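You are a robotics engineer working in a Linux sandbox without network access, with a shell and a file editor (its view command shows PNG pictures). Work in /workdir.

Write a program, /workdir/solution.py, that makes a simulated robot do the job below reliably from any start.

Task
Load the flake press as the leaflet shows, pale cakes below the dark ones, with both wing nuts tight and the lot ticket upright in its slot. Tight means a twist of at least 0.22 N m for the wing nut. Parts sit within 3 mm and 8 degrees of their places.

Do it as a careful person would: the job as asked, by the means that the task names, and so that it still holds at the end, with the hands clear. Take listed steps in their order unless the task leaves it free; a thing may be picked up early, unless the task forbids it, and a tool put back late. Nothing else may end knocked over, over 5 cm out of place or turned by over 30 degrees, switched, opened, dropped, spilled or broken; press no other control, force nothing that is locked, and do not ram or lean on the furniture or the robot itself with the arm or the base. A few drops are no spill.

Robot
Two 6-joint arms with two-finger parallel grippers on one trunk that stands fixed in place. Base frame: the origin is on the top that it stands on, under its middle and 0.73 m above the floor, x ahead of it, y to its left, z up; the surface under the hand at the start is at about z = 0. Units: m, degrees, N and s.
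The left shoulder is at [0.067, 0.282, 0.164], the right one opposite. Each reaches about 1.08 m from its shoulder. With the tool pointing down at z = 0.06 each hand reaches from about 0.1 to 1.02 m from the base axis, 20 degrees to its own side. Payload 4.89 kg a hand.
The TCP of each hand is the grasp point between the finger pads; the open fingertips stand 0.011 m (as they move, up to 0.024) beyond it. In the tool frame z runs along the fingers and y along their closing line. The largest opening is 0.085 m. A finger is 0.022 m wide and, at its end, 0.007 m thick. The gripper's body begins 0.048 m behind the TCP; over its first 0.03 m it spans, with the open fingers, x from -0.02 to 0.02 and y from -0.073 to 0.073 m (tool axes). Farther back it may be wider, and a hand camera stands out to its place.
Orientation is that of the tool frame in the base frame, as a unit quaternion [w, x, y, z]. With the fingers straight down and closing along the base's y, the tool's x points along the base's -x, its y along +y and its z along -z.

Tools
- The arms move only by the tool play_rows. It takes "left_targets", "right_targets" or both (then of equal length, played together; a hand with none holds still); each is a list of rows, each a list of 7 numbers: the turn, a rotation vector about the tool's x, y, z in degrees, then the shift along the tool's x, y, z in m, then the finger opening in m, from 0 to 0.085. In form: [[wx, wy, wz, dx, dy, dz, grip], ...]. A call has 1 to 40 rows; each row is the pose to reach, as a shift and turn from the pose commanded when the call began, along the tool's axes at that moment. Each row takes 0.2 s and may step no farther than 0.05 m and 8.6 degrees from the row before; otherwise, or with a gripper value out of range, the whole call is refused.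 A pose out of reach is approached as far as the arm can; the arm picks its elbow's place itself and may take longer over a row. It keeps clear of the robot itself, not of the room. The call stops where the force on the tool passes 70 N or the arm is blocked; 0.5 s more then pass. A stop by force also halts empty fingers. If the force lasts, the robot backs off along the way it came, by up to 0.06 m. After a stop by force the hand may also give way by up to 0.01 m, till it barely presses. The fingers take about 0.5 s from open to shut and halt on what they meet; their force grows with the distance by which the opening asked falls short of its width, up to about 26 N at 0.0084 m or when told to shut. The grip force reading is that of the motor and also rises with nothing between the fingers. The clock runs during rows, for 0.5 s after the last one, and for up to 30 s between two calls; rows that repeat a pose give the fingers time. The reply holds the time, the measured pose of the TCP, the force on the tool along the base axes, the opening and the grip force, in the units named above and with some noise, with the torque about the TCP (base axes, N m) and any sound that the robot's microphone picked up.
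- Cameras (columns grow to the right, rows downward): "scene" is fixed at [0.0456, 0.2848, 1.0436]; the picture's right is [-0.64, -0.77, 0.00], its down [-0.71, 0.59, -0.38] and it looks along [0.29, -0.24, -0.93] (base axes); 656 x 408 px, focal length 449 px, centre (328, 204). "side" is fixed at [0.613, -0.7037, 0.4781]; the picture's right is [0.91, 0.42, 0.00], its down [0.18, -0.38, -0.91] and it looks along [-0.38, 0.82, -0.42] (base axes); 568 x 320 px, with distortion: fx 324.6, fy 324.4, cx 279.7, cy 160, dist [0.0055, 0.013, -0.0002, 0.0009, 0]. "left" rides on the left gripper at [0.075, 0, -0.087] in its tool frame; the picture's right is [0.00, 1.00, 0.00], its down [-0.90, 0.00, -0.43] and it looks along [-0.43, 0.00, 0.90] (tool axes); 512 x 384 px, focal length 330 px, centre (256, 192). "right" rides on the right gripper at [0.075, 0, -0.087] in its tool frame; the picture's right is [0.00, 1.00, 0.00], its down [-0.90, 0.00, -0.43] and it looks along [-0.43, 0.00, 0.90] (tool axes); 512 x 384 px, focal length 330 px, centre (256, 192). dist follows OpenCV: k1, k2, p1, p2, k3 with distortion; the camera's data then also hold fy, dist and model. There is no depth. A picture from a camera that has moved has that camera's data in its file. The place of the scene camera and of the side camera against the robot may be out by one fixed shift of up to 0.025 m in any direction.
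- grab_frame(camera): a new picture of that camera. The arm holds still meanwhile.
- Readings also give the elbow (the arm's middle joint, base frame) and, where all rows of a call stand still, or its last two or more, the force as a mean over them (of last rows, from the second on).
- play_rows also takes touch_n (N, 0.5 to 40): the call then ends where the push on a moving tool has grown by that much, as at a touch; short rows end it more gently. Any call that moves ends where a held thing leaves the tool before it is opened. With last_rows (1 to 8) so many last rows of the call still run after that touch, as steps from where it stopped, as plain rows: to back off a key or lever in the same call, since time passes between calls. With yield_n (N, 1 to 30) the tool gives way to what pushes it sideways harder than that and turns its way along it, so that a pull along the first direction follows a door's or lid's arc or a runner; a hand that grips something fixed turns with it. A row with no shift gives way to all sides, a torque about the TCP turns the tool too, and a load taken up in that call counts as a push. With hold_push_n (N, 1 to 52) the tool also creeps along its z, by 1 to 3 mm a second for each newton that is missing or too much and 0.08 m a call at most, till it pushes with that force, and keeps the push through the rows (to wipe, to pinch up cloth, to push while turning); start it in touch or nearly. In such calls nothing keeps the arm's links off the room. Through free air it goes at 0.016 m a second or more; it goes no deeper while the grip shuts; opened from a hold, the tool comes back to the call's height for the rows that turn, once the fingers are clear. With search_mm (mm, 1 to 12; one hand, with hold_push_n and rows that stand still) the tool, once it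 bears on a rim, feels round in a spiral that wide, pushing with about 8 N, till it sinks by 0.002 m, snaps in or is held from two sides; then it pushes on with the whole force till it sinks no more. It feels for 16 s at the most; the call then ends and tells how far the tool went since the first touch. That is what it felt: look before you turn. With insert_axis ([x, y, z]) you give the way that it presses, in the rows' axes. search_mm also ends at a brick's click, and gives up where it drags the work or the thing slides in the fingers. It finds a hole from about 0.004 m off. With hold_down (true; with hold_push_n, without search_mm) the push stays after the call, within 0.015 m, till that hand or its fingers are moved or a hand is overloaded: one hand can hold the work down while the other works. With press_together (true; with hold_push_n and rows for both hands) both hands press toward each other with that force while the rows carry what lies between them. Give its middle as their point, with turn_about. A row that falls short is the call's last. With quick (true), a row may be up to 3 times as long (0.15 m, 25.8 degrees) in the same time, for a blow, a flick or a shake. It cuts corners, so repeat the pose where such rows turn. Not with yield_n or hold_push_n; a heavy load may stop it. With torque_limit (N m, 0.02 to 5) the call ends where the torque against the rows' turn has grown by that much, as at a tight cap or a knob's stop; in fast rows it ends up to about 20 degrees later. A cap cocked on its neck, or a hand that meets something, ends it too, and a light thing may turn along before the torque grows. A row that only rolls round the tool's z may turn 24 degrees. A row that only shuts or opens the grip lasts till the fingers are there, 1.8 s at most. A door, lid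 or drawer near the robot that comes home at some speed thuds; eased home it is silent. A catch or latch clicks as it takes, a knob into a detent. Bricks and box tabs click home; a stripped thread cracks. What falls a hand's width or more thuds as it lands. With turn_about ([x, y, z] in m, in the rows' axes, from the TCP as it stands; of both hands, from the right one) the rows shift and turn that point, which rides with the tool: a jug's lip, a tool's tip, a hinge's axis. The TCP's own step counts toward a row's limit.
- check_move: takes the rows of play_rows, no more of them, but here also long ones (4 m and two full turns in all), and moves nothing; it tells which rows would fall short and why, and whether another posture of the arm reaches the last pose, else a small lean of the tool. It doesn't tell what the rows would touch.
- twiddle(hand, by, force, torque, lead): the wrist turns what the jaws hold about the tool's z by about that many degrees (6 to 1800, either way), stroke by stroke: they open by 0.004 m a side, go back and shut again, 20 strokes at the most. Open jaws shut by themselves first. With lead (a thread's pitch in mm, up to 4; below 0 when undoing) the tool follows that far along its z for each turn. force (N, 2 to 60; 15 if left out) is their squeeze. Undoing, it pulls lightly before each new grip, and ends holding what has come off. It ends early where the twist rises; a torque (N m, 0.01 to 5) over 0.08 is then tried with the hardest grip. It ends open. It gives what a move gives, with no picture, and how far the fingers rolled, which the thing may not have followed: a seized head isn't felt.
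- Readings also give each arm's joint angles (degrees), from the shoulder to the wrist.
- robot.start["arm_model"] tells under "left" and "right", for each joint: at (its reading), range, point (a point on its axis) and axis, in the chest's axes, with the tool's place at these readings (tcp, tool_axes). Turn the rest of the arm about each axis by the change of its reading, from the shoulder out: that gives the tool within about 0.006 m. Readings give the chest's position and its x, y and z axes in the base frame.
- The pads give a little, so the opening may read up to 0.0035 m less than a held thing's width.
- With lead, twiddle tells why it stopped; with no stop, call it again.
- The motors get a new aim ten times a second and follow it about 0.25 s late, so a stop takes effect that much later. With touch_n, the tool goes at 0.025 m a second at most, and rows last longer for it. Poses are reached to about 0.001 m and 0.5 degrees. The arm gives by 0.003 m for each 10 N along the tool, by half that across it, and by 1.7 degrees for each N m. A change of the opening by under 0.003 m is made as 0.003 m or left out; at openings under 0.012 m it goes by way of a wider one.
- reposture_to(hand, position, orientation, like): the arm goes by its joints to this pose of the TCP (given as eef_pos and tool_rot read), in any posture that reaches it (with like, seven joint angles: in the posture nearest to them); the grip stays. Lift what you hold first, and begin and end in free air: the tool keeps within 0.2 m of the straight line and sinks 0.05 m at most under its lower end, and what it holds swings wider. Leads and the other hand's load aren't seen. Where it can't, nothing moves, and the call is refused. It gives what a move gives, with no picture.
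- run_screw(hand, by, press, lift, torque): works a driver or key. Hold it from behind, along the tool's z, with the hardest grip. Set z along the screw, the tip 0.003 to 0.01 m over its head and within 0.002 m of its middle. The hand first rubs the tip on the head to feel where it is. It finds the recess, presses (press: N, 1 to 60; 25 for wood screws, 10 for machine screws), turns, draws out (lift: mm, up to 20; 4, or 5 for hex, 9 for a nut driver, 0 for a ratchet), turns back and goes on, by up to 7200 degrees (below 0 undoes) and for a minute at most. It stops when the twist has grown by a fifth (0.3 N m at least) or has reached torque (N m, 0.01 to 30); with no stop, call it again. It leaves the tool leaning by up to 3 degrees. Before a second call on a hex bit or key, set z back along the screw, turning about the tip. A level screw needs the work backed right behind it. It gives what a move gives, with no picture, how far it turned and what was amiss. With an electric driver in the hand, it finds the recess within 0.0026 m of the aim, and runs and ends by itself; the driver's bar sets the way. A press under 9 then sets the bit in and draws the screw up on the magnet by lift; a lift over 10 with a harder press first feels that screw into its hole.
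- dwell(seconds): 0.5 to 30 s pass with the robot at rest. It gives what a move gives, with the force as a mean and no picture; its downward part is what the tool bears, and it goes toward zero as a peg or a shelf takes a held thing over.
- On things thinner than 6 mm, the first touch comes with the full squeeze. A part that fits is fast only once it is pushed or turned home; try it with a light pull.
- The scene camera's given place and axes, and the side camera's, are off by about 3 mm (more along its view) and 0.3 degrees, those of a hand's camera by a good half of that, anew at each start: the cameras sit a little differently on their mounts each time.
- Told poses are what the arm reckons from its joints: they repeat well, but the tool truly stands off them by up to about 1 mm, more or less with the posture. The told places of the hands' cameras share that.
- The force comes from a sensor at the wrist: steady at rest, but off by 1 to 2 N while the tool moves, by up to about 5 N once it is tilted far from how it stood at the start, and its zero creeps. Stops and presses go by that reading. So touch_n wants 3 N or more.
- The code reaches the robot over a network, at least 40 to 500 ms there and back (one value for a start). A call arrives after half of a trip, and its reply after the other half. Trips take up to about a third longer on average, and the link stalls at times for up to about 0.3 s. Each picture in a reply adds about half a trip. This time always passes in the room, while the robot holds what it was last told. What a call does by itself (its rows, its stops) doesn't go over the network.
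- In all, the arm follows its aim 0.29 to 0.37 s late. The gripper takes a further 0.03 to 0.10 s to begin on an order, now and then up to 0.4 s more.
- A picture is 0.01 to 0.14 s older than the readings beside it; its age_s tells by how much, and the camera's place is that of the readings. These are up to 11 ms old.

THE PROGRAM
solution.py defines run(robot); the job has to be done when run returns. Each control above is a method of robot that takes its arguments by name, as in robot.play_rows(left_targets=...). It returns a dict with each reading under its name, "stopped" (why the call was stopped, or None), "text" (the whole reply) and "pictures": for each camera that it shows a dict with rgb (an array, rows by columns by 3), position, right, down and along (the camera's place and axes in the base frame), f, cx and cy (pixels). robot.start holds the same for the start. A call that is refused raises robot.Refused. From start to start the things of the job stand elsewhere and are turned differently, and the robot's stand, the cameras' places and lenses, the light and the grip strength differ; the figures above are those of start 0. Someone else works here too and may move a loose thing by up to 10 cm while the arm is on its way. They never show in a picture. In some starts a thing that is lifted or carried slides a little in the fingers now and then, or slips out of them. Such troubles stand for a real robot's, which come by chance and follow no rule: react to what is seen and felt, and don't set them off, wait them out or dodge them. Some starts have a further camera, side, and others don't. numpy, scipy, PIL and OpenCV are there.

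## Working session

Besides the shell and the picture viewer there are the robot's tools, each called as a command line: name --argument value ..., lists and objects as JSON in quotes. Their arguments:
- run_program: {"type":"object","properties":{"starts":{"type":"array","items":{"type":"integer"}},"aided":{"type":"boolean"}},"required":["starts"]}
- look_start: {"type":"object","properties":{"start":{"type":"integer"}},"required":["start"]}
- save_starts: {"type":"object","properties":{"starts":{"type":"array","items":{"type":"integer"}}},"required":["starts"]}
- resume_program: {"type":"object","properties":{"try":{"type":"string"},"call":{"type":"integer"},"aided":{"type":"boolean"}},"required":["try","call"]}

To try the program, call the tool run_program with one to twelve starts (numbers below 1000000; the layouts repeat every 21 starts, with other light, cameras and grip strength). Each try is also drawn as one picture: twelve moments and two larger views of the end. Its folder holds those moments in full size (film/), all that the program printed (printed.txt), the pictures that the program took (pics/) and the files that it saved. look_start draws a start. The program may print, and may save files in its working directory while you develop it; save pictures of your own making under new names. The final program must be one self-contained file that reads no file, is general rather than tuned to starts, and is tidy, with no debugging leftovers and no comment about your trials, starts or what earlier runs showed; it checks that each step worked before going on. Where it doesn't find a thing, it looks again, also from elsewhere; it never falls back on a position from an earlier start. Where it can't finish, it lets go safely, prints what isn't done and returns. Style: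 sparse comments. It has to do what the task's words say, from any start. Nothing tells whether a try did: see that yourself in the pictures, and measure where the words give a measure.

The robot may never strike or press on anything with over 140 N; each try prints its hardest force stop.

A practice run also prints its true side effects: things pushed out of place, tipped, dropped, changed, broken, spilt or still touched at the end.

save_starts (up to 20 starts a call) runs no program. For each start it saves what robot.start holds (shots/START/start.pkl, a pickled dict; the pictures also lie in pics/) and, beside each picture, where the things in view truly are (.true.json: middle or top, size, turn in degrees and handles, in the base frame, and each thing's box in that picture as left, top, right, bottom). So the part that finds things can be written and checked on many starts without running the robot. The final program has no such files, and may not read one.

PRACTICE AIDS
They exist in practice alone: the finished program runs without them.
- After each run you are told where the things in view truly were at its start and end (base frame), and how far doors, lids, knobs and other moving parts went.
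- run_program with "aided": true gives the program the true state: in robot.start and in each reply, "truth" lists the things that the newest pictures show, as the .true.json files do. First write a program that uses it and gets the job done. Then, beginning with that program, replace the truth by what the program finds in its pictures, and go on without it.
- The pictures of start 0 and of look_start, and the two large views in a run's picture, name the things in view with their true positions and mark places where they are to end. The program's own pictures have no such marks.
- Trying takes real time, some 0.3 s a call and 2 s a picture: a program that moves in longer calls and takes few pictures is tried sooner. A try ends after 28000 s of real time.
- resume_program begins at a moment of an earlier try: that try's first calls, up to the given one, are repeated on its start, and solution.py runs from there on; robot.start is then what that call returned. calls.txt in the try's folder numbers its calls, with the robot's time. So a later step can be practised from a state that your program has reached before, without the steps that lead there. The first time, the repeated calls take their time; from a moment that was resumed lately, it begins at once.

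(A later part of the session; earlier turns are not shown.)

```bash
cd /workdir/dev; cat e_job.py
```

```text
# ---------------------------------------------------------------- the job

ENDS = {kind: (0,) if kind in ('yoke bar', 'lot ticket') else (-1, 1) for kind in STACK + ('lot ticket',)}
OVERHEAD = turn(Z, 90) @ turn(X, 180) @ inv(CAMERA)
LOOKOUTS = ((0.40, 0.34), (0.40, 0.10), (0.31, 0.16), (0.31, 0.42))
VIEWPOINTS = ((0, 25), (-80, -5), (0, -5), (80, -5), (-45, 55), (45, 55), (0, 55), (-45, 25), (-90, 55), (0, 40), (-45, 40))
NEAR = (6, 6, 0.01, 0.01, 0.01, 8)
PITCH = 0.00125
THREAD, RUN_DOWN = 2230, 1980  # degrees from a stud's top to the nut's seat, and how many of them run free
SNUG, TIGHT = 0.15, 0.36
MOST_SETBACKS, MOST_MOVES = 12, 60  # without progress


class Job:
    def __init__(self, robot):
        self.hands = [Hand(robot, side) for side in ('left', 'right')]
        self.troubles = Setback, robot.Refused
        self.active, self.located_by, self.just_located = self.hands[0], None, False
        self.leaflet = self.press = self.bare = None
        self.boards, self.loose, self.stands = [], [], []
        self.seated = {}
        self.nut_holds = {}
        self.tight = False

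    # what is where

    @property
    def assembly(self):
        return [Part(kind, self.press.T @ T) for (kind, _), T in self.seated.items()]

    def besides(self, part=None):
        return [other for other in (self.press, *self.assembly, *self.loose) if other is not part]

    def open_ends(self, kind):
        return [end for end in ENDS[kind] if (kind, end) not in self.seated]

    def obstacles(self, skip=None):
        groups = [(np.zeros((1, 3)), 0)] + [(points, MM) for points in self.stands]
        groups += [(part.skin, 2 * MM) for part in self.loose if part is not skip]
        if self.press:
            groups += [(part.skin, 0.3 * MM) for part in (self.press, *self.assembly)]
        if self.leaflet is not None:
            low, high = (np.linspace(*edge, 60) for edge in self.leaflet.reshape(2, 2, 3))
            groups.append((np.linspace(low, high, 40).reshape(-1, 3), 0.01))
        return Obstacles(groups, self.boards)

    def travel(self, hand, goal, then=()):
        arrived = hand.go(goal, self.obstacles(), then)
        self.check_hold(hand)
        if not arrived:
            raise Setback('the hand did not get to where it was going')

    def take_over(self, hand):
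        if self.active is not hand:
            self.travel(self.active, self.active.home)
        self.active = hand

    def survey(self, wide):
        views = []
        for hand in sorted(self.hands, key=lambda hand: hand is not self.active):
            self.take_over(hand)
            views += [hand.look() for x, y in LOOKOUTS[:4 if wide else 2]
                      if hand.go(shift(x, y * hand.sign, 0.48) @ OVERHEAD, self.obstacles())]
        if self.leaflet is None:
            self.leaflet = find_leaflet(views)
        for view in views:
            view.blind |= cloth(view) | view.cover([self.leaflet] * (self.leaflet is not None), 4)
        if len(self.boards) < 2:
            self.boards = find_boards(views)
        self.spot_press(views)
        self.check_seats(self.locate_press(self.active))
        wanted = {kind: len(self.open_ends(kind)) - sum(bool(h.load) and h.load.kind == kind for h in self.hands) for kind in ENDS}
        found = find_parts(views, [kind for kind in ENDS if wanted[kind]], [self.press, *self.assembly], self.obstacles().floor)
        self.loose = [part for kind in ENDS for part in [p for p in found if p.kind == kind][:wanted[kind]]]
        self.stands = self.stands or [points for points in map(stand_under, self.loose) if len(points)]
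        for view in views:
            hidden = view.cover([solid for part in self.loose for solid in part.solids], 4)
            view.maps['bare'] = np.max([view.tint('mat'), view.tint('wood'), hidden], axis=0)
        self.bare = (chart(views, 'bare', 0.005) > 0.1) & within(shift(0.33, 0), (0.2, 0.56))
        log('survey', [(p.kind, p.T, p.score) for p in self.loose])

    def spot_press(self, views):
        if self.press and match(self.press, views, self.assembly) > 0.4:
            return
        T = find_press(views)
        if T is None:
            raise Setback('the press is not in sight')
        if self.press and T[:3, 0] @ self.press.T[:3, 0] < 0:
            T = T @ turn(Z, 180)
        self.press, self.located_by = fit(Part('press', T), views, FLAT, (6, 4, 3, 2)), None

    def locate_press(self, hand):
        """Measure the press from three sides with this hand's camera, which also tells how that camera sits."""
        self.located_by = None
        above = (*self.press.T[:2, 3], 0.23 if hand.load else 0.19)
        views = [hand.look() for yaw in (-100, 0, 100) if hand.go(pointing(above, yaw - 30 * hand.sign), self.obstacles())]
        others = self.besides(self.press)
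        sides = [fit(self.press.at(self.press.T @ turn(Z, yaw)), views, FLAT, (12, 8, 6, 4, 3), others) for yaw in (0, 180)]
        press = sides[0] if self.seated else max(sides, key=lambda side: slot_darkness(side, views, others))
        press = fit(press, views, FLAT, (4, 3, 3, 2, 2, 1.5), others, calibrate=None if hand.calibrated else hand)
        log('press', hand.side, len(views), press.T, press.score, untwist(hand.mount) * (1000, 1000, 1000, 57, 57, 57))
        if len(views) < 2 or press.score < 0.4:
            raise Setback('the press is not where it was seen')
        self.press, self.located_by, self.just_located, hand.calibrated = press, hand, True, True
        return views

    def shows_seated(self, views, kind, end):
        part = Part(kind, self.press.T @ seat(kind, end))
        others = [other for other in self.besides() if apart(other.T, part.T) > MM]
        seen = fit(part, views, (3, 3, 1, 3, 3, 5) if len(views) == 1 else (4, 4, 4, 8, 8, 8), (8, 5, 3, 2, 2), others)
        log('  seated?', kind, end, (seen.T - part.T)[:3, 3] * 1000, turned(seen.T, part.T), seen.score)
        return seen.score > 0.25 and apart(seen.T, part.T) < 0.003 and angle(seen.T[:3, 2], Z) < 8

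    def check_seats(self, views):
        """A part that left the fingers over the press may have fallen into place."""
        kind = self.next_step()
        if kind in ENDS and kind != 'wing nut':
            for end in self.open_ends(kind):
                if self.shows_seated(views, kind, end):
                    self.seated[kind, end] = seat(kind, end)

    def press_in_place(self, view):
        others = self.besides(self.press)
        seen = fit(self.press, [view], (0.7, 0.7, 0.01, 0.01, 0.01, 0.4), (3, 2), others)
        log('  press check', edge_share(seen, view, others, least=50))
        trusted, self.just_located = self.just_located, False
        return trusted or edge_share(seen, view, others, least=50) > 0.25

    def inspect(self, hand, part):
        """Measure a loose part from close by."""
        views, others = [], self.besides(part)
        for yaw, pitch in VIEWPOINTS:
            R = pointing((0, 0, 0), yaw * hand.sign, pitch)
            T = pose(part.T[:3, 3] - carry(R @ CAMERA, (0, -0.012, 0.26 if part.kind == 'yoke bar' else 0.2))) @ R
            eye = (T @ CAMERA)[:3, 3]
            if len(views) < 3 and all(angle(eye - part.T[:3, 3], v.T[:3, 3] - part.T[:3, 3]) > 25 for v in views):
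                if hand.room(T, self.obstacles()) > 0.005 and hand.go(T, self.obstacles()):
                    views.append(hand.look())
        if len(views) < 2:
            raise Setback(f'the {part.kind} cannot be seen from close by')
        seen = settle(right_way_up(fit(part, views, LOOSE, (14, 10, 7, 5, 4, 3, 2, 2), others)), views, others)
        if seen.score < SURE or seen.T[2, 2] < 0.99:
            other = recognise([part.kind], views[0], [views[0].project(part.T[:3, 3])], views, others, self.obstacles().floor)
            seen = other if other and other.score > seen.score + 0.02 else seen
        log('  inspect', len(views), seen.T, seen.score)
        if seen.score < 0.4:
            raise Setback(f'the {part.kind} is not where it was seen')
        part.T, part.measured = (print_on_top(seen, views, others) if part.kind == 'lot ticket' else seen).T, True
        if part.kind == 'lot ticket': log('  top', part.T[:3, 2])  # dev

    # taking a part

    def grasp_for(self, hand, part, kind):
        """A grasp that leads to the part's seat, if its turn has come, or else to a better place on the bench."""
        obstacles = self.obstacles(part)
        options = grasps(hand, part, obstacles)
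        ends = self.open_ends(kind) if part.kind == kind else []
        direct = best_grasp(part, options, lambda load, grasp, bound: fitting(
            hand, load, grasp.width, self.press.T, ends, obstacles, bound))
        if direct or not options:
            return direct
        ground = Ground(self.bare, obstacles)
        spots = ground.spots(hand, part)
        return best_grasp(part, options, lambda load, grasp, bound: staging(
            hand, load, grasp.width, grasp.T[2, :3], spots, ground, bound))

    def choose(self, kind):
        """The hand and the part to go for: one of this kind, or else one that lies in its way."""
        wanted = sorted((part for part in self.loose if part.kind == kind), key=lambda part: -norm(part.T[:2, 3]))
        if not wanted:
            raise Setback(f'no {kind} is in sight')
        neighbours = [part for part in self.loose if part.kind != kind and apart(part.T, wanted[0].T) < 0.12]
        for part in wanted + sorted(neighbours, key=lambda part: apart(part.T, wanted[0].T)):
            for hand in sorted(self.hands, key=lambda hand: -hand.sign * part.T[1, 3]):
                if not part.measured or self.grasp_for(hand, part, kind):
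                    return hand, part
        raise Setback(f'no hand can take the {kind}')

    def fetch(self, kind):
        hand, part = self.choose(kind)
        self.take_over(hand)
        if self.located_by is not hand:
            self.locate_press(hand)
        self.inspect(hand, part)
        grasp = self.grasp_for(hand, part, kind)
        if not grasp:
            return
        log('  grasp', grasp.cost, grasp.T, grasp.width)
        hand.grip = grasp.opening
        self.travel(hand, grasp.T @ shift(z=-0.045), [grasp.T])
        seen = fit(part, [hand.look()], NEAR, (12, 8, 5, 3, 2, 2), self.besides(part))
        log('  pre-grasp', (seen.T - part.T)[:3, 3] * 1000, turned(seen.T, part.T), seen.score)
        if seen.score < 0.3 or apart(seen.T, part.T) > 0.003:
            raise Setback(f'the {part.kind} has been moved')
        hand.move(grasp.T, 0.004, touch_n=5)
        if apart(hand.T, grasp.T) > 0.0025:
            raise Setback(f'the fingers met something on their way to the {part.kind}')
        hand.set_grip(0)
        log('  gripped', hand.gap, hand.reply[hand.side + '_grip_force'], (hand.T - grasp.T)[:3, 3] * 1000)
        if not -0.0035 < hand.gap - grasp.width < 0.003 or hand.gap < 0.002:
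            raise Setback(f'the fingers missed the {part.kind}')
        held = inv(grasp.T) @ part.T
        held[[0, 2], 3] = (inv(hand.T) @ part.T)[[0, 2], 3]
        hand.load, hand.width, hand.taken_at = Part(part.kind, held, True), hand.gap, part.T
        self.loose.remove(part)
        lifted = shift(z=0.03) @ hand.aim
        hand.move(lifted if hand.posture(lifted)[0] >= 0 else hand.aim @ shift(z=-0.035))

    def check_hold(self, hand):
        if hand.lost_load:
            raise Setback(f'the {hand.load.kind} has slipped out of the fingers')

    def measure_hold(self, hand, view):
        """See whether the part has slid along the fingers or turned between them; True if it hasn't."""
        thought = hand.load.at(hand.T @ hand.load.T)
        pads = hand.T @ shift(z=fingertip(hand.width) - 0.005)
        across = 0.001 if thought.kind in ON_STUD else 1  # one picture doesn't tell a small part's distance
        guesses = [thought.at(pads @ shift(z=slide * MM) @ turn(Y, tilt) @ inv(pads) @ thought.T)
                   for slide in (0, 2.5, 5, 8) for tilt in (0, -5, 5, -10, 10)]
        guesses.append(fit(thought, [view], (8 * across, 0.3, 8, 0.3, 12, 0.3), (30, 20, 12, 8, 5), frame=pads))
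        guesses = [fit(guess, [view], (across, 0.3, 1, 0.3, 2, 0.3), (3, 3, 2), frame=pads) for guess in guesses]
        merits = np.array([edge_share(guess, view) + guess.score for guess in guesses])
        seen = guesses[0 if merits[0] > merits.max() - 0.08 else merits.argmax()]
        before, after = view.project(thought.skin), view.project(seen.skin)
        strayed = np.percentile(norm(after - before, axis=1)[view.sees(before, True)], 90)
        held = inv(hand.T) @ seen.T
        log('  hold', untwist(held @ inv(hand.load.T))[3:] * 57.3, (held - hand.load.T)[:3, 3] * 1000, (merits[0], merits.max()), strayed)
        if strayed >= 5:
            hand.load.T = held
        return strayed < 5

    # putting it in

    def deliver(self, hand, kind):
        self.check_hold(hand)
        if self.located_by is not hand:
            self.locate_press(hand)
        load, obstacles = hand.load, self.obstacles()
        plan = load.kind == kind and fitting(hand, load, hand.width, self.press.T, self.open_ends(kind), obstacles)
        if not plan:
            return self.set_down(hand)
        T = plan.goal @ inv(load.T)
        self.travel(hand, shift(z=hover_height(plan.goal, kind)) @ T, [T])
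        view = hand.look()
        if not self.press_in_place(view):
            self.located_by = None
        if self.measure_hold(hand, view) and self.located_by:
            self.insert(hand, plan)

    def set_down(self, hand):
        load, ground = hand.load, Ground(self.bare, self.obstacles())
        was_up = (hand.taken_at @ inv(load.T))[2, :3]
        plan = staging(hand, load, hand.width, was_up, ground.spots(hand, load.at(hand.T @ load.T)), ground)
        plan = plan or Plan(0, hand.taken_at, None)
        T = plan.goal @ inv(load.T)
        log('  staging', plan.cost, plan.goal, T)
        self.travel(hand, shift(z=0.03) @ T, [T])
        if not self.measure_hold(hand, hand.look()):
            return
        self.lower(hand, T, 5)
        log('  down', (hand.T - T)[:3, 3] * 1000)
        if hand.T[2, 3] > T[2, 3] + 0.008:
            raise Setback(f'something lies where the {load.kind} was to be set down')
        part = right_way_up(Part(load.kind, plan.goal))
        hand.release(0.012)
        self.loose.append(part)
        hand.move(hand.aim @ shift(z=-0.045))

    def lower(self, hand, T, push, beyond=0.003):
        """Bring the load down to its first touch, the last bit slowly; how far above this tool pose it stopped."""
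        if hand.move(shift(z=0.003) @ T, 0.004, touch_n=push):
            hand.move(shift(z=-beyond) @ T, MM, touch_n=3)
        self.check_hold(hand)
        return hand.T[2, 3] - T[2, 3]

    def insert(self, hand, plan):
        kind = hand.load.kind
        goal = shift(z=RUN_DOWN / 360 * PITCH * (kind == 'wing nut')) @ plan.goal
        T = goal @ inv(hand.load.T)
        rim = (STUD_TOP if kind in STACK[4:] else SLOT_TOP if kind == 'lot ticket' else GUIDE_TOP) * MM - Part(kind, goal).foot
        home = np.clip(rim - 0.003, 0.0015, 0.012)  # a part that has slid in the fingers lands early
        beyond = 0.003 * (kind not in LOWEST_TIPS)
        hand.move(shift(z=hand.aim[2, 3] - T[2, 3]) @ T)
        above = self.lower(hand, T, 5 if kind in ('wing nut', 'lot ticket') else 8, beyond)
        log('  lowered', above * 1000, rim * 1000, hand.force, (hand.T - T)[:2, 3] * 1000)
        for _ in range(1 if kind == 'wing nut' else 2):
            if above < min(home, 0.003):
                break
            if above > rim - 0.003:
                hand.play([hand.aim] * 2, hold_push_n=8, search_mm=4)
                log('  search', [l for l in hand.reply['text'].split('\n') if 'first touch' in l])
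            T[:2, 3] = hand.T[:2, 3]
            above = self.lower(hand, T, 12, beyond)
            log('  again', above * 1000, hand.force)
        if above >= home and kind != 'wing nut':
            raise Setback(f'the {kind} does not go home')
        if kind == 'wing nut':
            self.run_down(hand, plan.end)
        elif kind == 'lot ticket':
            hand.move(pose(-0.8 * MM * self.press.T[:3, 1]) @ hand.aim)
        hand.release(0.008)
        stance = right_way_up(Part(kind, inv(self.press.T) @ plan.goal)).T
        stance[:3, 3] = seat(kind, plan.end)[:3, 3]
        self.seated[kind, plan.end] = stance
        hand.move(shift(z=0.185 - hand.aim[2, 3]) @ hand.aim, 0.02)
        if kind != 'wing nut' and not self.shows_seated([hand.look()], kind, plan.end):
            del self.seated[kind, plan.end]
            raise Setback(f'the {kind} does not show in its place')

    # the wing nuts

    def run_down(self, hand, end):
        """Start the nut on its thread and turn it down to just above its spring."""
        home = self.press.T @ seat('wing nut', end)
        axis = shift(*(inv(hand.T) @ home)[:2, 3])
        start = hand.roll_left
        for _ in range(2):
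            angles = np.arange(8, max(9, min(153, hand.roll_left - 8)), 8)
            hand.play([hand.aim @ axis @ turn(Z, a) @ inv(axis) for a in angles], hold_push_n=5, torque_limit=0.3)
        self.check_hold(hand)
        on_thread, done = hand.aim, start - hand.roll_left
        came_off = hand.move(shift(z=0.004) @ on_thread, MM, touch_n=4)
        log('  thread', done, on_thread[2, 3], hand.T[2, 3], came_off)
        if came_off:
            raise Setback('the wing nut did not take the thread')
        hand.move(on_thread)
        hand.release(0.032)
        height = (THREAD - done) / 360 * PITCH + 0.017
        hand.move(pointing(home[:3, 3] + height * Z, heading(hand.aim[:3, 1]) - 90))
        while done < RUN_DOWN - 5:
            hand.take_new_hold(180)
            stroke = min(180, RUN_DOWN - done, hand.roll_left)
            done += stroke
            if not hand.roll(stroke, stroke / 360 * PITCH, torque_limit=0.2):
                break
        log('  run down', done, hand.T, hand.torque)
        hand.set_grip(0.05)
        self.nut_holds[end] = inv(self.press.T) @ hand.aim

    def tighten(self, hand, end, target, most):
        """Turn a nut on until it takes this twist: whether it did, and how far the hand turned for it."""
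        T = self.press.T @ self.nut_holds[end] @ turn(Z, -15)
        if hand.posture(T)[1] < -20 or hand.posture(T)[0] < 0:
            T = T @ turn(Z, -180)
        hand.grip = 0.05
        self.travel(hand, shift(z=0.04) @ T, [T])
        if not self.press_in_place(hand.look()):
            self.located_by = None
            raise Setback('the press has moved')
        hand.move(T, 0.004, touch_n=5)
        if apart(hand.T, T) > 0.003:
            raise Setback('the fingers met something on their way to the wing nut')
        hand.set_grip(0.05)
        zero = hand.torque[2]
        hand.set_grip(0)
        if hand.gap < 0.014:
            raise Setback('the fingers missed the wing nut')
        peak = travel = 0
        twists = []  # dev
        while peak < target and travel < most:
            if hand.roll_left < 12:
                hand.take_new_hold(190)
            step = 4 if travel < 32 or peak > SNUG else 10
            hand.roll(step, step / 360 * PITCH, pace=5)
            peak, travel = max(peak, hand.torque[2] - zero), travel + step
            twists.append(round(hand.torque[2] - zero, 2))  # dev
        log('  tighten', end, travel, twists, hand.gap)
        hand.set_grip(0.05)
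        self.nut_holds[end] = inv(self.press.T) @ hand.aim
        hand.move(shift(z=0.04) @ hand.aim)
        return peak >= target, travel

    def tighten_both(self):
        """Snug one nut, then take turns until one is found still tight after the other was tightened."""
        hand = self.active
        if self.located_by is not hand:
            self.locate_press(hand)
        first, last = self.nut_holds
        self.tighten(hand, last, SNUG, 200)
        other_tight = False
        for end in (first, last) * 3:
            tight, travel = self.tighten(hand, end, TIGHT, 500)
            if tight and other_tight and travel <= 40:
                self.tight, self.located_by = True, None
                return
            other_tight = tight
        raise Setback('a wing nut does not come tight')

    # the whole

    def next_step(self):
        kind = next((kind for kind in ENDS if self.open_ends(kind)), None)
        return 'tightening' if kind in ('lot ticket', None) and not self.tight else kind

    def advance(self, step):
        holder = next((hand for hand in self.hands if hand.load), None)
        log('==', step, holder and holder.load.kind)
        if holder:
            self.take_over(holder)
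            self.deliver(holder, step)
        elif step == 'tightening':
            self.tighten_both()
        else:
            self.fetch(step)

    def get_clear(self):
        hand = self.active
        if hand.lost_load:
            hand.load = None
        if not hand.load and hand.aim[2, 3] < 0.17:
            hand.set_grip(max(hand.grip, hand.gap + 0.008))
            hand.move(hand.aim @ shift(z=-0.04))
        hand.move(shift(z=max(0.01, 0.19 - hand.aim[2, 3])) @ hand.aim, 0.02)

    def attempt(self, action, *arguments):
        try:
            action(*arguments)
        except self.troubles as trouble:
            print(f'Setback: {trouble}.')
            self.get_clear()
            return False
        return True

    def work(self):
        for hand in self.hands:
            hand.move(hand.home)
        setbacks, moves, surveyed, best = 0, 0, False, 0
        while (step := self.next_step()) and setbacks < MOST_SETBACKS and moves < MOST_MOVES:
            if surveyed:
                surveyed = self.attempt(self.advance, step)
            else:
                surveyed = self.attempt(self.survey, setbacks > 1)
            setbacks, moves = setbacks + (not surveyed), moves + 1
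            if len(self.seated) + self.tight > best:
                setbacks, moves, best = 0, 0, len(self.seated) + self.tight

    def withdraw(self):
        for hand in self.hands:
            for _ in range(3):
                if hand.load:
                    self.attempt(self.set_down, hand)
        self.attempt(self.travel, self.active, self.active.home)

    def undone(self):
        missing = [f'{len(self.open_ends(kind))} x {kind} not in place' for kind in ENDS if self.open_ends(kind)]
        return missing + ['wing nuts not tight'] * (not self.tight)


def run(robot):
    job = Job(robot)
    job.work()
    job.withdraw()
    print('Not done: ' + ', '.join(job.undone()) if job.undone() else 'The press is loaded.')
```

```bash
cd /workdir/dev; cat a_geom.py b_hand.py
```

```text
"""Load the flake press: cakes, plates, followers, yoke, springs, wing nuts and the lot ticket."""
import itertools
from collections import namedtuple
from functools import lru_cache

import cv2
import numpy as np
from numpy.linalg import inv, norm
from scipy.spatial import ConvexHull
from scipy.spatial.transform import Rotation

MM = 0.001
X, Y, Z = np.eye(3)


class Setback(Exception):
    """A step didn't work; the job goes on after a fresh look."""


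# ---------------------------------------------------------------- poses

def pose(p=(0, 0, 0), R=np.eye(3)):
    T = np.eye(4)
    T[:3, :3], T[:3, 3] = R, p
    return T


def shift(x=0, y=0, z=0):
    return pose((x, y, z))


def turn(axis, degrees):
    return pose(R=Rotation.from_rotvec(np.radians(degrees) * axis).as_matrix())


def twist(v):
    return pose(v[:3], Rotation.from_rotvec(v[3:]).as_matrix())


def untwist(T):
    return np.concatenate([T[:3, 3], Rotation.from_matrix(T[:3, :3]).as_rotvec()])


def carry(T, points):
    return np.asarray(points) @ T[:3, :3].T + T[:3, 3]


def unit(v):
    return v / max(norm(v), 1e-12)


def angle(a, b):
    return np.degrees(np.arccos(np.clip(unit(a) @ unit(b), -1, 1)))


def heading(v):
    return np.degrees(np.arctan2(v[1], v[0]))


def wrap(degrees):
    return (degrees + 180) % 360 - 180


def swing(a, b):
    return unit(np.cross(a, b)) * angle(a, b)


def apart(A, B):
    return norm(A[:3, 3] - B[:3, 3])


def turned(A, B):
    return np.degrees(np.arccos(np.clip((np.trace(A[:3, :3].T @ B[:3, :3]) - 1) / 2, -1, 1)))


DOWN = turn(Y, 180)


def pointing(p, yaw, pitch=0):
    return pose(p) @ turn(Z, yaw) @ DOWN @ turn(Y, pitch)


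def segment_distance(points, a, b):
    t = np.clip((points - a) @ (b - a) / ((b - a) @ (b - a)), 0, 1)
    return norm(points - a - t[:, None] * (b - a), axis=1).min()


# ---------------------------------------------------------------- shapes, drawn in mm

def box(xs, ys, zs):
    return np.array(list(itertools.product(xs, ys, zs)), float)


def brick(x, y, z):
    return box((-x / 2, x / 2), (-y / 2, y / 2), (-z / 2, z / 2))


def circle(radius, z, x=0):
    a = np.linspace(0, 2 * np.pi, 24, endpoint=False)
    return np.column_stack([x + radius * np.cos(a), radius * np.sin(a), np.full(24, z)])


def cylinder(radius, z0, z1, x=0):
    return np.vstack([circle(radius, z0, x), circle(radius, z1, x)])


class Shape:
    """A union of convex solids, with the outlines of its holes as (polygon, face normal)."""

    def __init__(self, solids, holes=(), step=2.0):
        self.solids = [s * MM for s in solids]
        self.corners = np.vstack(self.solids)
        self.size = np.ptp(self.corners, axis=0)
        self.faces, edges, skin = [], [], []
        for solid in self.solids:
            hull = ConvexHull(solid)
            self.faces.append(np.unique(hull.equations.round(6), axis=0))
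            for i, corners in enumerate(hull.simplices):
                a, b, c = solid[corners]
                count = int(max(norm(b - a), norm(c - a)) / (3 * MM)) + 2
                u, v = np.mgrid[0:1:count * 1j, 0:1:count * 1j].reshape(2, -1, 1)
                skin.append((a + u * (b - a) + v * (c - a))[(u + v <= 1.001)[:, 0]])
                for k, j in enumerate(hull.neighbors[i]):
                    n, m = hull.equations[i, :3], hull.equations[j, :3]
                    if i < j and n @ m < 0.9999:
                        edges.append((*solid[np.delete(corners, k)], n, m))
        for outline, normal in holes:
            edges += [(a * MM, b * MM, normal, normal) for a, b in zip(outline, np.roll(outline, 1, axis=0))]
        skin = np.vstack(skin)
        self.skin = skin[np.unique((skin / (3 * MM)).round(), axis=0, return_index=True)[1]]
        samples = []
        for a, b, n, m in edges:
            count = max(1, round(norm(b - a) / (step * MM)))
            samples += [(a + (b - a) * (k + 0.5) / count, unit(b - a), n, m) for k in range(count)]
        self.points, self.tangents, self.left, self.right = np.array(samples).transpose(1, 0, 2)
        fold = (self.left * self.right).sum(1)
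        self.crisp = (fold < 0.8) | (fold > 0.99999)

    def hides(self, points, eye):
        hidden = np.zeros(len(points), bool)
        for faces in self.faces:
            depth = points @ faces[:, :3].T + faces[:, 3] + 0.15 * MM
            rate = (eye - points) @ faces[:, :3].T
            with np.errstate(divide='ignore', invalid='ignore'):
                t = -depth / rate
            hidden |= np.where(rate < 0, t, 0).max(1).clip(0) < np.where(rate >= 0, t, 1).min(1).clip(None, 1)
        return hidden


BED_TOP, GUIDE_TOP, STUD_TOP, SLOT_TOP, BOARD_TOP = 18, 63, 131, 30, 11
POCKET_X, STUD_X, SLOT_Y = 36.2, 89.2, -37.6


def press_solids():
    solids = [box((-104.2, 104.2), (-44.6, 44.6), (0, BED_TOP)),
              box((-18.7, 18.7), (SLOT_Y - 5.3, SLOT_Y + 5.3), (BED_TOP, SLOT_TOP))]
    section = ((27.3, BED_TOP), (29.8, BED_TOP), (29.8, GUIDE_TOP), (29.4, GUIDE_TOP), (27.3, GUIDE_TOP - 6))
    wall = np.array([(across, along, z) for across, z in section for along in (15, 29.8)])
    for end in (-1, 1):
        solids.append(np.vstack([cylinder(4, BED_TOP, STUD_TOP - 2, end * STUD_X), circle(3, STUD_TOP, end * STUD_X)]))
        for sx, sy, order in itertools.product((-1, 1), (-1, 1), ([0, 1, 2], [1, 0, 2])):
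            solids.append(wall[:, order] * (sx, sy, 1) + (end * POCKET_X, 0, 0))
    return solids


def nut_solids():
    outline = ((8, 2.7), (17.2, 7.7), (20, 16.3), (17.1, 21), (11.1, 20.2), (7.6, 10))
    wing = np.array([(x, y, z - 10.5) for x, z in outline for y in (-1.9, 1.9)])
    return [cylinder(9, -10.5, -0.5), wing, wing * (-1, 1, 1)]


CAKE = Shape([brick(50, 50, 16)])
SHAPES = {
    'pale cake': CAKE,
    'dark cake': CAKE,
    'parting plate': Shape([np.vstack([box((-25, 25), (-25, 25), [2.5]), brick(34, 34, 5)])]),  # only its top shows
    'follower block': Shape([brick(50, 50, 28)]),
    'yoke bar': Shape([brick(208, 28, 12)],
                      [(circle(4.9, 6 * s, STUD_X * end), Z * s) for s in (-1, 1) for end in (-1, 1)], step=3),
    'die spring': Shape([cylinder(9, -13, 13)], [(circle(5.4, 13 * s), Z * s) for s in (-1, 1)]),
    'wing nut': Shape(nut_solids(), [(circle(4, -0.5), Z), (circle(4, -10.5), -Z)], step=1.5),
    'lot ticket': Shape([brick(30, 4, 50)]),
}
PRESS = Shape(press_solids(), [(box((-16.5, 16.5), (SLOT_Y - 3.2, SLOT_Y + 3.2), [SLOT_TOP])[[0, 1, 3, 2]], Z)], step=4)


# ---------------------------------------------------------------- the arms

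OPEN = 0.085
CAMERA = shift(0.075, 0, -0.087) @ turn(Y, -25.5) @ turn(Z, 90)


def fingertip(gap):
    return np.sqrt(0.0575 ** 2 - (gap / 2 - 0.0055) ** 2) - 0.033


@lru_cache(None)
def hand_boxes(gap_mm):
    """The gripper in its tool frame as boxes (low corner, high corner); the pads come first."""
    h, tip = gap_mm / 2, fingertip(gap_mm * MM) / MM
    wide = 63 + 0.26 * h
    finger = [(11, h, h + 7.5, tip - 38, tip), (8, h + 7, h + 13.5, tip - 40, tip - 6),
              (14.5, h - 1, h + 33, tip - 60, tip - 39), (19, h / 2, (h + 33 + wide) / 2 + 4, tip - 78, tip - 60)]
    boxes = [((-w, min(s * a, s * b), z0), (w, max(s * a, s * b), z1)) for w, a, b, z0, z1 in finger for s in (-1, 1)]
    boxes += [((-20, -wide, -100), (20, wide, tip - 78)), ((-38, -38, -200), (38, 38, -100)),
              ((-56, -18, -122), (-35, 18, -84)), ((37, -8, -128), (70, 8, -103)),
              ((62, -16, -119), (70, 16, -90)), ((70, -16, -119), (101, 16, -81))]
    return np.array(boxes) * MM


def hand_corners(gap):
    boxes = hand_boxes(round(gap / MM))
    picks = np.array(list(itertools.product((0, 1), repeat=3)))
    return boxes[:, picks, np.arange(3)]


def box_distance(points, boxes):
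    beyond = np.abs(points[:, None] - boxes.mean(1)) - np.ptp(boxes, axis=1) / 2
    return (norm(beyond.clip(0), axis=2) + beyond.max(2).clip(None, 0)).min(1)


class Hand:
    def __init__(self, robot, side):
        self.robot, self.side = robot, side
        self.sign = 1 if side == 'left' else -1
        self.shoulder = np.add(robot.start['arm_model'][side]['point'][0], robot.start['chest position'])
        self.home = pointing((0.45, 0.45 * self.sign, 0.36), 0)
        self.mount, self.calibrated, self.cast = np.eye(4), False, None
        self.load = self.width = self.taken_at = None
        self.read(robot.start)
        self.aim = self.T
        self.grip = min(self.gap, OPEN)

    def read(self, reply):
        w, *xyz = reply[self.side + '_tool_rot']
        self.T = pose(reply[self.side + '_eef_pos'], Rotation.from_quat([*xyz, w]).as_matrix())
        self.gap = reply[self.side + '_finger_gap']
        self.force = np.array(reply[self.side + '_ft_force'])
        self.torque = np.array(reply[self.side + '_wrist_torque'])
        self.reply = reply

    def posture(self, T):
        """For a tool pose: the room left to the robot's own body, the wrist's roll, and the wrist's links."""
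        wrist = carry(T, -0.242 * Z)
        away = wrist - self.shoulder
        if norm(away[:2]) < 0.15:
            return -1, 0, None
        bearing = np.arctan2(away[1], away[0]) + self.sign * np.arcsin(0.1337 / norm(away[:2]))
        out = np.array([np.cos(bearing), np.sin(bearing), 0])
        across = np.cross(Z, out)
        link = unit(np.cross(T[:3, 2], across))
        knuckle = wrist - 0.0997 * link
        u, h = (knuckle - self.shoulder) @ out, knuckle[2] - self.shoulder[2]
        cosine = (u * u + h * h - 0.4265 ** 2 - 0.392 ** 2) / (2 * 0.4265 * 0.392)
        if not -0.928 < cosine < 0.97 or abs(T[:3, 2] @ across) > 0.94:
            return -1, 0, None
        bend = np.arccos(cosine)
        lift = np.arctan2(u, h) - np.arctan2(0.392 * np.sin(bend), 0.4265 + 0.392 * cosine)
        roll = np.degrees(np.arctan2(-T[:3, 1] @ link, -T[:3, 0] @ link))
        if abs(roll) > 173 or np.degrees(lift + bend + np.arctan2(link[2], link @ out)) > 265:
            return -1, roll, None
        joint = self.shoulder - self.sign * 0.138 * across
        elbow = joint + 0.4265 * (np.sin(lift) * out + np.cos(lift) * Z)
        rim = carry(T, [(0, s * y, z) for s in (-1, 1) for y, z in ((0.045, 0.01), (0.065, -0.04), (0.065, -0.09))]
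                    + [(0.085, 0, -0.095), (-0.05, 0, -0.1)])
        axis = carry(T, np.linspace(-0.06, -0.242, 5)[:, None] * Z)
        reach = np.vstack([np.linspace(joint, elbow, 6), np.linspace(elbow + self.sign * 0.13 * across, knuckle, 6)])
        room = min(segment_distance(rim, self.shoulder * (1, 1, 0), self.shoulder) - 0.11,
                   segment_distance(rim, self.shoulder, joint) - 0.1,
                   segment_distance(rim, joint, elbow) - 0.1,
                   segment_distance(axis, self.shoulder, joint) - 0.135,
                   segment_distance(axis, joint, elbow) - 0.135,
                   segment_distance(reach[:7], 0 * Z, Z) - 0.155,
                   segment_distance(np.vstack([reach, axis]), 0 * Z, Z) - 0.12,
                   segment_distance(rim, 0 * Z, 0.08 * Z) - 0.1,
                   segment_distance(rim, 0 * Z, Z) - 0.07)
        return room, roll, ((carry(T, -0.19 * Z), wrist), (wrist, knuckle), (knuckle, reach[-3]))

    def room(self, T, obstacles, gap=None, load=None):
        """How far the arm, the hand and what it holds stay from all else, less the margins."""
        room, _, links = self.posture(T)
        if room < 0:
            return room
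        gap = self.gap if gap is None else gap
        points, margins = obstacles.points, obstacles.margins
        corners = carry(T, hand_corners(gap)).reshape(-1, 3)
        room = min(0.02, (corners[:, 2] - obstacles.floor(corners)).min() - 0.8 * MM)
        for a, b in links:
            room = min(room, min(a[2], b[2]) - 0.075)
            tall = points[points[:, 2] > min(a[2], b[2]) - 0.095][::3]
            if len(tall):
                room = min(room, segment_distance(tall, a, b) - 0.075)
        local = carry(inv(T), points)
        near = (np.abs(local - (0.022, 0, -0.088)) < (0.1, 0.095, 0.133)).all(1)
        if room > 0 and near.any():
            room = min(room, (box_distance(local[near], hand_boxes(round(gap / MM))) - margins[near]).min())
        if room > 0 and load is not None:
            half = load.shape.size / 2
            local = carry(inv(load.T), local)
            near = (np.abs(local) < half + 0.03).all(1)
            if near.any():
                room = min(room, (box_distance(local[near], np.array([[-half, half]])) - margins[near]).min())
        return room

    def line(self, A, B, fractions):
        """Poses from A to B, rolling the way that the wrist allows."""
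        leans = [swing(-Z, T[:3, 2]) for T in (A, B)]
        yaws = [heading((turn(-lean, 1) @ T)[:3, 1]) - 90 for lean, T in zip(leans, (A, B))]
        change = wrap(yaws[1] - yaws[0])
        if abs(self.posture(B)[1] - self.posture(A)[1] - change) > 180:
            change -= np.copysign(360, change)
        return [pose(A[:3, 3] + t * (B - A)[:3, 3]) @ turn(leans[0] + t * (leans[1] - leans[0]), 1)
                @ pointing((0, 0, 0), yaws[0] + t * change) for t in fractions]

    def leg(self, A, B, stride=0.045, degrees=8.0, ease=False):
        probes = self.line(A, B, np.linspace(0, 1, 5))
        count = max(apart(A, B) / stride, 4 * max(map(turned, probes, probes[1:])) / degrees, 1)
        t = np.linspace(0, 1, int(np.ceil(count * (1.5 if ease else 1))) + 1)[1:]
        return self.line(A, B, t * t * (3 - 2 * t) if ease else t)

    def rows(self, poses):
        rows, last = [], np.zeros(3)
        for T in poses:
            step = untwist(inv(self.aim) @ T)
            spin = np.degrees(step[3:])
            last = min(spin, spin - 360 * unit(spin), key=lambda v: norm(v - last))
            rows.append([*last.tolist(), *step[:3].tolist(), float(self.grip)])
        return {self.side + '_targets': rows}

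    def play(self, poses, **options):
        """Run through these poses; False if a touch or a limit ended the move."""
        while poses:
            count = next((i for i, T in enumerate(poses[:40]) if i and turned(self.aim, T) > 165), 40)
            batch, poses = poses[:count], poses[count:]
            self.read(self.robot.play_rows(**self.rows(batch), **options))
            ended = self.reply['stopped'] or 'out of reach' in self.reply['text']
            trust = 1 if ended or 'hold_push_n' in options or 'yield_n' in options else 0 if poses else 0.25
            self.aim = batch[-1] @ twist(trust * untwist(inv(batch[-1]) @ self.T))
            if ended:
                return False
            if poses and trust:
                poses = self.leg(self.aim, poses[0]) + poses[1:]
        return True

    def move(self, T, stride=0.045, **options):
        return self.play(self.leg(self.aim, T, stride, ease=not options) + [T], **options)

    def set_grip(self, opening):
        self.grip = float(np.clip(opening, 0, OPEN))
        self.play([self.aim] * 2)

    @property
    def lost_load(self):
        return self.load is not None and abs(self.gap - self.width) > min(0.004, self.width / 2)

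    def release(self, spare):
        self.load = None
        self.set_grip(max(self.grip, self.gap + spare))

    def roll(self, degrees, depth=0, pace=20, **options):
        count = int(np.ceil(abs(degrees) / pace))
        poses = [self.aim @ turn(Z, degrees * t) @ shift(z=depth * t) for t in np.linspace(0, 1, count + 1)[1:]]
        self.read(self.robot.play_rows(**self.rows(poses + poses[-1:] * 2), **options))
        self.aim = self.T if self.reply['stopped'] else poses[-1]
        return not self.reply['stopped']

    @property
    def roll_left(self):
        return self.posture(self.aim)[1] + 168

    def take_new_hold(self, back):
        """Open wider than a nut's wings, roll back if the wrist has room for it, and shut again."""
        self.set_grip(0.05)
        if self.roll_left + back < 336:
            self.roll(-back)
        self.set_grip(0)

    def route(self, goal, obstacles, then=()):
        """Waypoints to the goal that keep clear of the bench and that the robot can follow."""
        def raised(T, outward):
            p = T[:3, 3] + outward * unit((T[:3, 3] - self.shoulder) * (1, 1, 0))
            return pose((p[0], p[1], max(p[2], 0.19)), T[:3, :3])

        if min(self.posture(T)[0] for T in (goal, *then)) < 0:
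            return None
        hub = pointing((0.38, 0.12 * self.sign, 0.27), 0)
        ways = [[]] + [[raised(self.aim, a), raised(goal, b)] for a, b in itertools.product((0, 0.06), repeat=2)]
        ways += [[raised(self.aim, a), hub, raised(goal, a)] for a in (0, 0.06, 0.12)]
        first = self.room(self.T, obstacles, load=self.load)
        refusals = 0
        for way in ways:
            stops = [self.aim] + [T for T in way if min(apart(T, self.aim), apart(T, goal)) > MM] + [goal]
            path = [T for A, B in zip(stops, stops[1:]) for T in self.leg(A, B, 0.02, 10)]
            rolls = [self.posture(T)[1] for T in path]
            if np.abs(np.diff(rolls)).max(initial=0) > 90:
                continue
            wanted = [min(0.015, 0.3 * apart(T, goal), min(first, 0) + 0.3 * apart(T, self.T)) for T in path]
            if any(self.room(T, obstacles, load=self.load) < least for T, least in zip(path, wanted)):
                continue
            checks = [T for A, B in zip(stops, stops[1:]) for T in self.leg(A, B, 0.12, 40)] + list(then)
            if 'every row is in reach' in self.robot.check_move(**self.rows(checks[:40]))['text']:
                return stops
            refusals += 1
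            if refusals == 3:
                break
        return None

    def follow(self, stops):
        path = [T for A, B in zip(stops, stops[1:]) for T in self.leg(A, B, ease=self.load is not None)]
        return self.play(path + [stops[-1]] * 2)

    def go(self, goal, obstacles, then=()):
        stops = self.route(goal, obstacles, then)
        return stops is not None and self.follow(stops)

    def look(self):
        return View(self.robot.grab_frame(camera=self.side)['pictures'][self.side], self)
```

```bash
cd /workdir/dev; cat d_plan.py; cat z_faults.py mk.py build.sh
```

```text
# ---------------------------------------------------------------- planning

STACK = ('pale cake', 'parting plate', 'dark cake', 'follower block', 'yoke bar', 'die spring', 'wing nut')
ON_STUD = ('die spring', 'wing nut')
DEPTHS = {  # how far below a part's middle the fingertips go, best first, in mm
    'pale cake': (5, 3, 1, -1, -3), 'dark cake': (6, 4, 2, 0, -2), 'parting plate': (5, 3.5, 2, 1.4),
    'follower block': (7, 3, -1, -4, -7), 'yoke bar': (4, 2.5, 1), 'die spring': (7, 4, 0, -4),
    'wing nut': (9, 8, 7, 6, 5, 4), 'lot ticket': (-15,),
}
LOWEST_TIPS = {'pale cake': 25, 'lot ticket': GUIDE_TOP + 1.5}  # any lower, and the fingers would come down on the guides
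Grasp = namedtuple('Grasp', 'cost T width opening')
Plan = namedtuple('Plan', 'cost goal end')


class Obstacles:
    def __init__(self, groups, boards):
        self.points = np.vstack([points for points, _ in groups])
        self.margins = np.concatenate([np.full(len(points), margin) for points, margin in groups])
        self.boards = boards

    def floor(self, points):
        over = [(np.abs(carry(inv(T), points)[:, :2]) < BOARD_HALF + 0.003).all(1) for T in self.boards]
        return BOARD_TOP * MM * np.any([np.zeros(len(points)), *over], axis=0)


def seat(kind, end):
    """Where a part belongs, in the press's frame."""
    height = SHAPES[kind].size[2] / 2 + BED_TOP * MM
    if kind == 'lot ticket':
        return shift(0, SLOT_Y * MM, height)
    x = 0 if kind == 'yoke bar' else STUD_X if kind in ON_STUD else POCKET_X
    return shift(end * x * MM, 0, height + sum(SHAPES[k].size[2] for k in STACK[:STACK.index(kind)]))


def stances(kind):
    """The turns of a part that leave it standing as it should."""
    step = 15 if kind in ON_STUD else 180 if kind in ('yoke bar', 'lot ticket') else 90
    flips = (0,) if kind in ('wing nut', 'lot ticket') else (0, 180)
    return [turn(Z, yaw) @ turn(X, flip) for flip in flips for yaw in range(0, 360, step)]


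def closing_lines(part):
    x, y, z = part.T[:3, :3].T
    if part.kind in ON_STUD and not part.upright:
        level = unit(np.cross(z, Z))
        return [level, -level]
    if part.kind == 'die spring':
        return [np.cos(a) * x + np.sin(a) * y for a in np.radians(np.arange(0, 360, 15))]
    lines = [y] if part.kind in ('yoke bar', 'wing nut', 'lot ticket') and part.upright else [x, y, z]
    return [s * c for c in lines for s in (1, -1) if abs(c[2]) < 0.5]


def grasps(hand, part, obstacles):
    """All the ways in which this hand can take the part where it lies, best first."""
    found = []
    corners = carry(part.T, part.shape.corners)
    for closing in closing_lines(part):
        width = np.ptp(corners @ closing)
        if width > 0.07:
            continue
        up = part.T[:3, 2] if part.upright else unit(Z - closing * closing[2])
        centre, depths = part.T[:3, 3], np.array(DEPTHS[part.kind]) * MM
        if not part.upright and part.kind == 'wing nut' and width > 0.03:  # by its wing tips
            centre = carry(part.T, 0.0058 * Z) - 0.015 * abs(part.T[2, 0]) * Z
        if not part.upright:
            deepest = min(((centre - corners) @ up).max() - 0.9 * MM, 0.009)
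            depths = deepest - (np.array([0, 0.5]) if deepest < 0.004 else np.arange(5)) * MM
        pointed = part.kind in ON_STUD or part.kind == 'lot ticket' and width > 0.01
        square = pose(centre, np.column_stack([np.cross(closing, -up), closing, -up]))
        if part.kind == 'yoke bar':
            square = square @ shift(x=0.018)  # brings one of its holes under the camera
        for pitch in (0, 5, -5, 12, -12, 20, -20, 27, -27, 34, -34, 41, -41, 48, -48):
            aimed = square @ turn(Y, pitch)
            lean = angle(aimed[:3, 2], -Z)
            if lean > 52 or abs(pitch) > 20 and part.kind == 'yoke bar':
                continue
            aside = pointed * 0.008 * min(1, abs(pitch) / 30)  # brings the pads' lower corners to a small contact
            for (i, depth), spare in itertools.product(enumerate(depths), (0.016, 0.008)):
                bite = (depth - (0.011 - aside) * abs(np.sin(np.radians(pitch)))) / np.cos(np.radians(pitch))
                T = aimed @ shift(x=aside * np.sign(pitch), z=bite - fingertip(width))
                if hand.posture(T)[0] < 0:
                    break
                if hand.room(T, obstacles, width) < 0:
                    continue
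                room = min(hand.room(T @ shift(z=-back), obstacles, width + spare) for back in (0.045, 0.025, 0.01, 0))
                if room > 0:
                    cost = 0.3 * lean + abs(pitch) + 4 * i + 6 * (spare < 0.01) + 4 * max(0, 2 - room / MM)
                    found.append(Grasp(cost + 0.01 * abs(hand.posture(T)[1]), T, width, width + spare))
                    break
    return sorted(found, key=lambda grasp: grasp.cost)


def fitting(hand, load, width, press, ends, obstacles, bound=np.inf):
    """The best way to bring a part, held like this, to its seat."""
    best = None
    kind = load.kind
    limit = 3 if kind == 'wing nut' else 6 if kind in STACK[:3] else 21
    for end, stance in itertools.product(ends, stances(kind)):
        goal = press @ seat(kind, end) @ stance
        tips = carry(goal @ inv(load.T), hand_corners(width)[:2])[..., 2].min()
        goal = shift(z=max(0, LOWEST_TIPS.get(kind, 0) * MM - tips)) @ goal
        T = goal @ inv(load.T)
        lean = angle(T[:3, 2], -Z)
        if lean > limit or kind not in ON_STUD and abs(T[:3, 1] @ press[:3, 1]) < 0.9:
            continue
        roll = hand.posture(T)[1]
        cost = lean + (0.05 * abs(roll - 150) if kind == 'wing nut' else 0.02 * abs(roll)) + 0.5 * max(0, abs(roll) - 160)
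        if cost < bound:
            room = min(hand.room(shift(z=up) @ T, obstacles, width + spare_in_press(kind))
                       for up in (0, 0.015, 0.03, hover_height(goal, kind)))
            cost += 4 * max(0, 3 - room / MM)
            if room > 0 and cost < bound:
                best, bound = Plan(cost, goal, end), cost
    return best


def spare_in_press(kind):
    return 0 if kind == 'lot ticket' else 0.008


def hover_height(goal, kind):
    return STUD_TOP * MM + 0.018 - Part(kind, goal).foot


class Ground:
    """The bare stretches of the mat and of the boards."""

    def __init__(self, bare, obstacles):
        bare = bare.astype(np.uint8)
        for T in obstacles.boards:
            bare[within(T, BOARD_HALF + 0.004) & ~within(T, BOARD_HALF - 0.004)] = 0
        bare[self.cells(obstacles.points)] = 0
        self.clear = cv2.distanceTransform(bare, cv2.DIST_L2, 5) * CELL
        self.obstacles = obstacles

    @staticmethod
    def cells(points):
        return tuple(((points[:, :2] - CHART[0, 0]) / CELL).round().astype(int).clip(0, np.array(CHART.shape[:2]) - 1).T)

    def spots(self, hand, part):
        """Roomy places near the part, where this hand can reach straight down."""
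        places = CHART[::3, ::3].reshape(-1, 2)
        clear = self.clear[::3, ::3].ravel()
        worth = np.minimum(clear, 0.06 + 0.03 * (part.kind == 'yoke bar')) - 0.1 * norm(places - part.T[:2, 3], axis=1)
        spots = []
        for i in np.argsort(-worth):
            if clear[i] < np.sort(part.shape.size)[1] / 2 + 0.012 or any(norm(places[i] - p[:2]) < 0.04 for p in spots):
                continue
            spot = np.append(places[i], self.obstacles.floor(np.append(places[i], 0)[None]))
            if part.upright and not part.held and norm(places[i] - part.T[:2, 3]) < 0.03:
                continue
            if all(hand.room(pointing(spot + 0.026 * Z, yaw), self.obstacles, 0.06) > 0.003 for yaw in (-90, -45, 0, 45, 90)):
                spots.append(spot)
                if len(spots) == 8:
                    break
        return spots


def staging(hand, load, width, was_up, spots, ground, bound=np.inf):
    """The best way to set a held part down: upright, or so that it tips upright, or else as it lay."""
    tips_back = {'wing nut': 44, 'die spring': 12}.get(load.kind, 0)
    x, _, z = load.T[:3, :3].T
    others = {'wing nut': [], 'lot ticket': [(100, x, 0), (100, -x, 0)]}.get(load.kind, [(0, -z, tips_back)])
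    ways = []
    for price, up, slack in [(0, z, tips_back), *others, (200, was_up, 0)]:
        ideal = wrap(180 - np.degrees(np.arctan2(up[0], up[2])))
        for pitch in {np.clip(ideal, -limit, limit) for limit in (50, 56, 62, 68)}:
            if abs(up[1]) < 0.3 and abs(ideal - pitch) <= slack:
                ways += [(price + abs(ideal - pitch) + 0.2 * abs(pitch) + rank + 0.01 * abs(yaw), spot, yaw, pitch)
                         for rank, spot in enumerate(spots) for yaw in range(-180, 180, 30)]
    for cost, spot, yaw, pitch in sorted(ways, key=lambda way: way[0]):
        if cost >= bound:
            break
        R = pose(R=(pointing((0, 0, 0), yaw, pitch) @ load.T)[:3, :3])
        part = load.at(pose(spot - load.at(R).foot * Z) @ R)
        drop = max(0, spot[2] + 1.2 * MM - carry(part.T @ inv(load.T), hand_corners(width)[:2])[..., 2].min())
        T = shift(z=drop) @ part.T @ inv(load.T)
        if drop < 0.005 and abs(hand.posture(T)[1]) < 160 and ground.clear[ground.cells(part.skin)].min() > 0.008 and all(
                hand.room(A, ground.obstacles, width + 0.012) > 0 for A in (T, T @ shift(z=-0.045), shift(z=0.03) @ T)):
            return Plan(cost, T @ load.T, None)
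    return None


def best_grasp(part, options, finish):
    """Of these grasps, the one that goes best with what is to follow."""
    best, bound = None, np.inf
    for grasp in options:
        plan = grasp.cost < bound and finish(part.at(inv(grasp.T) @ part.T), grasp, bound - grasp.cost)
        if plan:
            best, bound = grasp, grasp.cost + plan.cost
    return best


_follow, _rng = Hand.follow, []


def _faulty_follow(self, stops):
    import sys
    if not _rng:
        _rng.append(np.random.default_rng(int(1e4 * np.abs(self.robot.start['right_eef_pos']).sum()) + SEED))
    rng = _rng[0]
    if self.load and FAULTS.get(self.load.kind) and sys._getframe(3).f_code.co_name == 'deliver':
        FAULTS[self.load.kind] -= 1
        path = [T for A, B in zip(stops, stops[1:]) for T in self.leg(A, B, ease=True)]
        cut = max(1, int(len(path) * rng.uniform(*WHERE)))
        self.play(path[:cut])
        log('!! INJECTED DROP', self.load.kind, self.T[:3, 3] * 1000)
        self.grip = min(OPEN, self.gap + 0.02)
        self.play(path[cut:cut + 2] or [self.aim] * 2)
        self.set_grip(0)
        _jobs[0].injected = True
        return False
    return _follow(self, stops)


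Hand.follow = _faulty_follow
MOST_SETBACKS, MOST_MOVES = 12 + 3 * max(FAULTS.values()), 60 + 15 * max(FAULTS.values())
"""mk.py 'FAULTS dict' 'where tuple' seed [run call]: debug build with injected drops and a preset state"""
import sys, os, pickle, numpy as np
os.system('/workdir/dev/build.sh')
s = '\nFAULTS, WHERE, SEED = %s, %s, %s\n' % tuple(sys.argv[1:4]) + open('/workdir/dev/z_faults.py').read()
if len(sys.argv) > 4:
    l = [l for l in pickle.load(open(f'/workdir/runs/{sys.argv[4]}/looks.pkl', 'rb')) if l['call'] >= int(sys.argv[5])][0]
    s += f'''

_init2 = Job.__init__


def _preset(self, robot):
    _init2(self, robot)
    self.press = Part('press', np.array({l['press'].tolist()}))
    self.seated = {{k: np.array(T) for k, T in { {k: T.tolist() for k, T in l['seated'].items()} }.items()}}
    self.stands = [np.array(p) for p in {[p.round(4).tolist() for p in l['stands']]}]
    self.tight = {len(l['seated']) == 13}


Job.__init__ = _preset
'''
open('/workdir/solution.py', 'a').write(s)
#!/bin/bash
cd /workdir/dev
if [ "$1" = final ]; then
  cat a_geom.py b_hand.py c_see.py c_find.py d_plan.py e_job.py | grep -v -E '^\s*log\(|# dev$' > ../solution.py
else
  cat a_geom.py b_hand.py c_see.py c_find.py d_plan.py e_job.py z_debug.py > ../solution.py
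fi
python3 -m py_compile ../solution.py && wc -l ../solution.py
```

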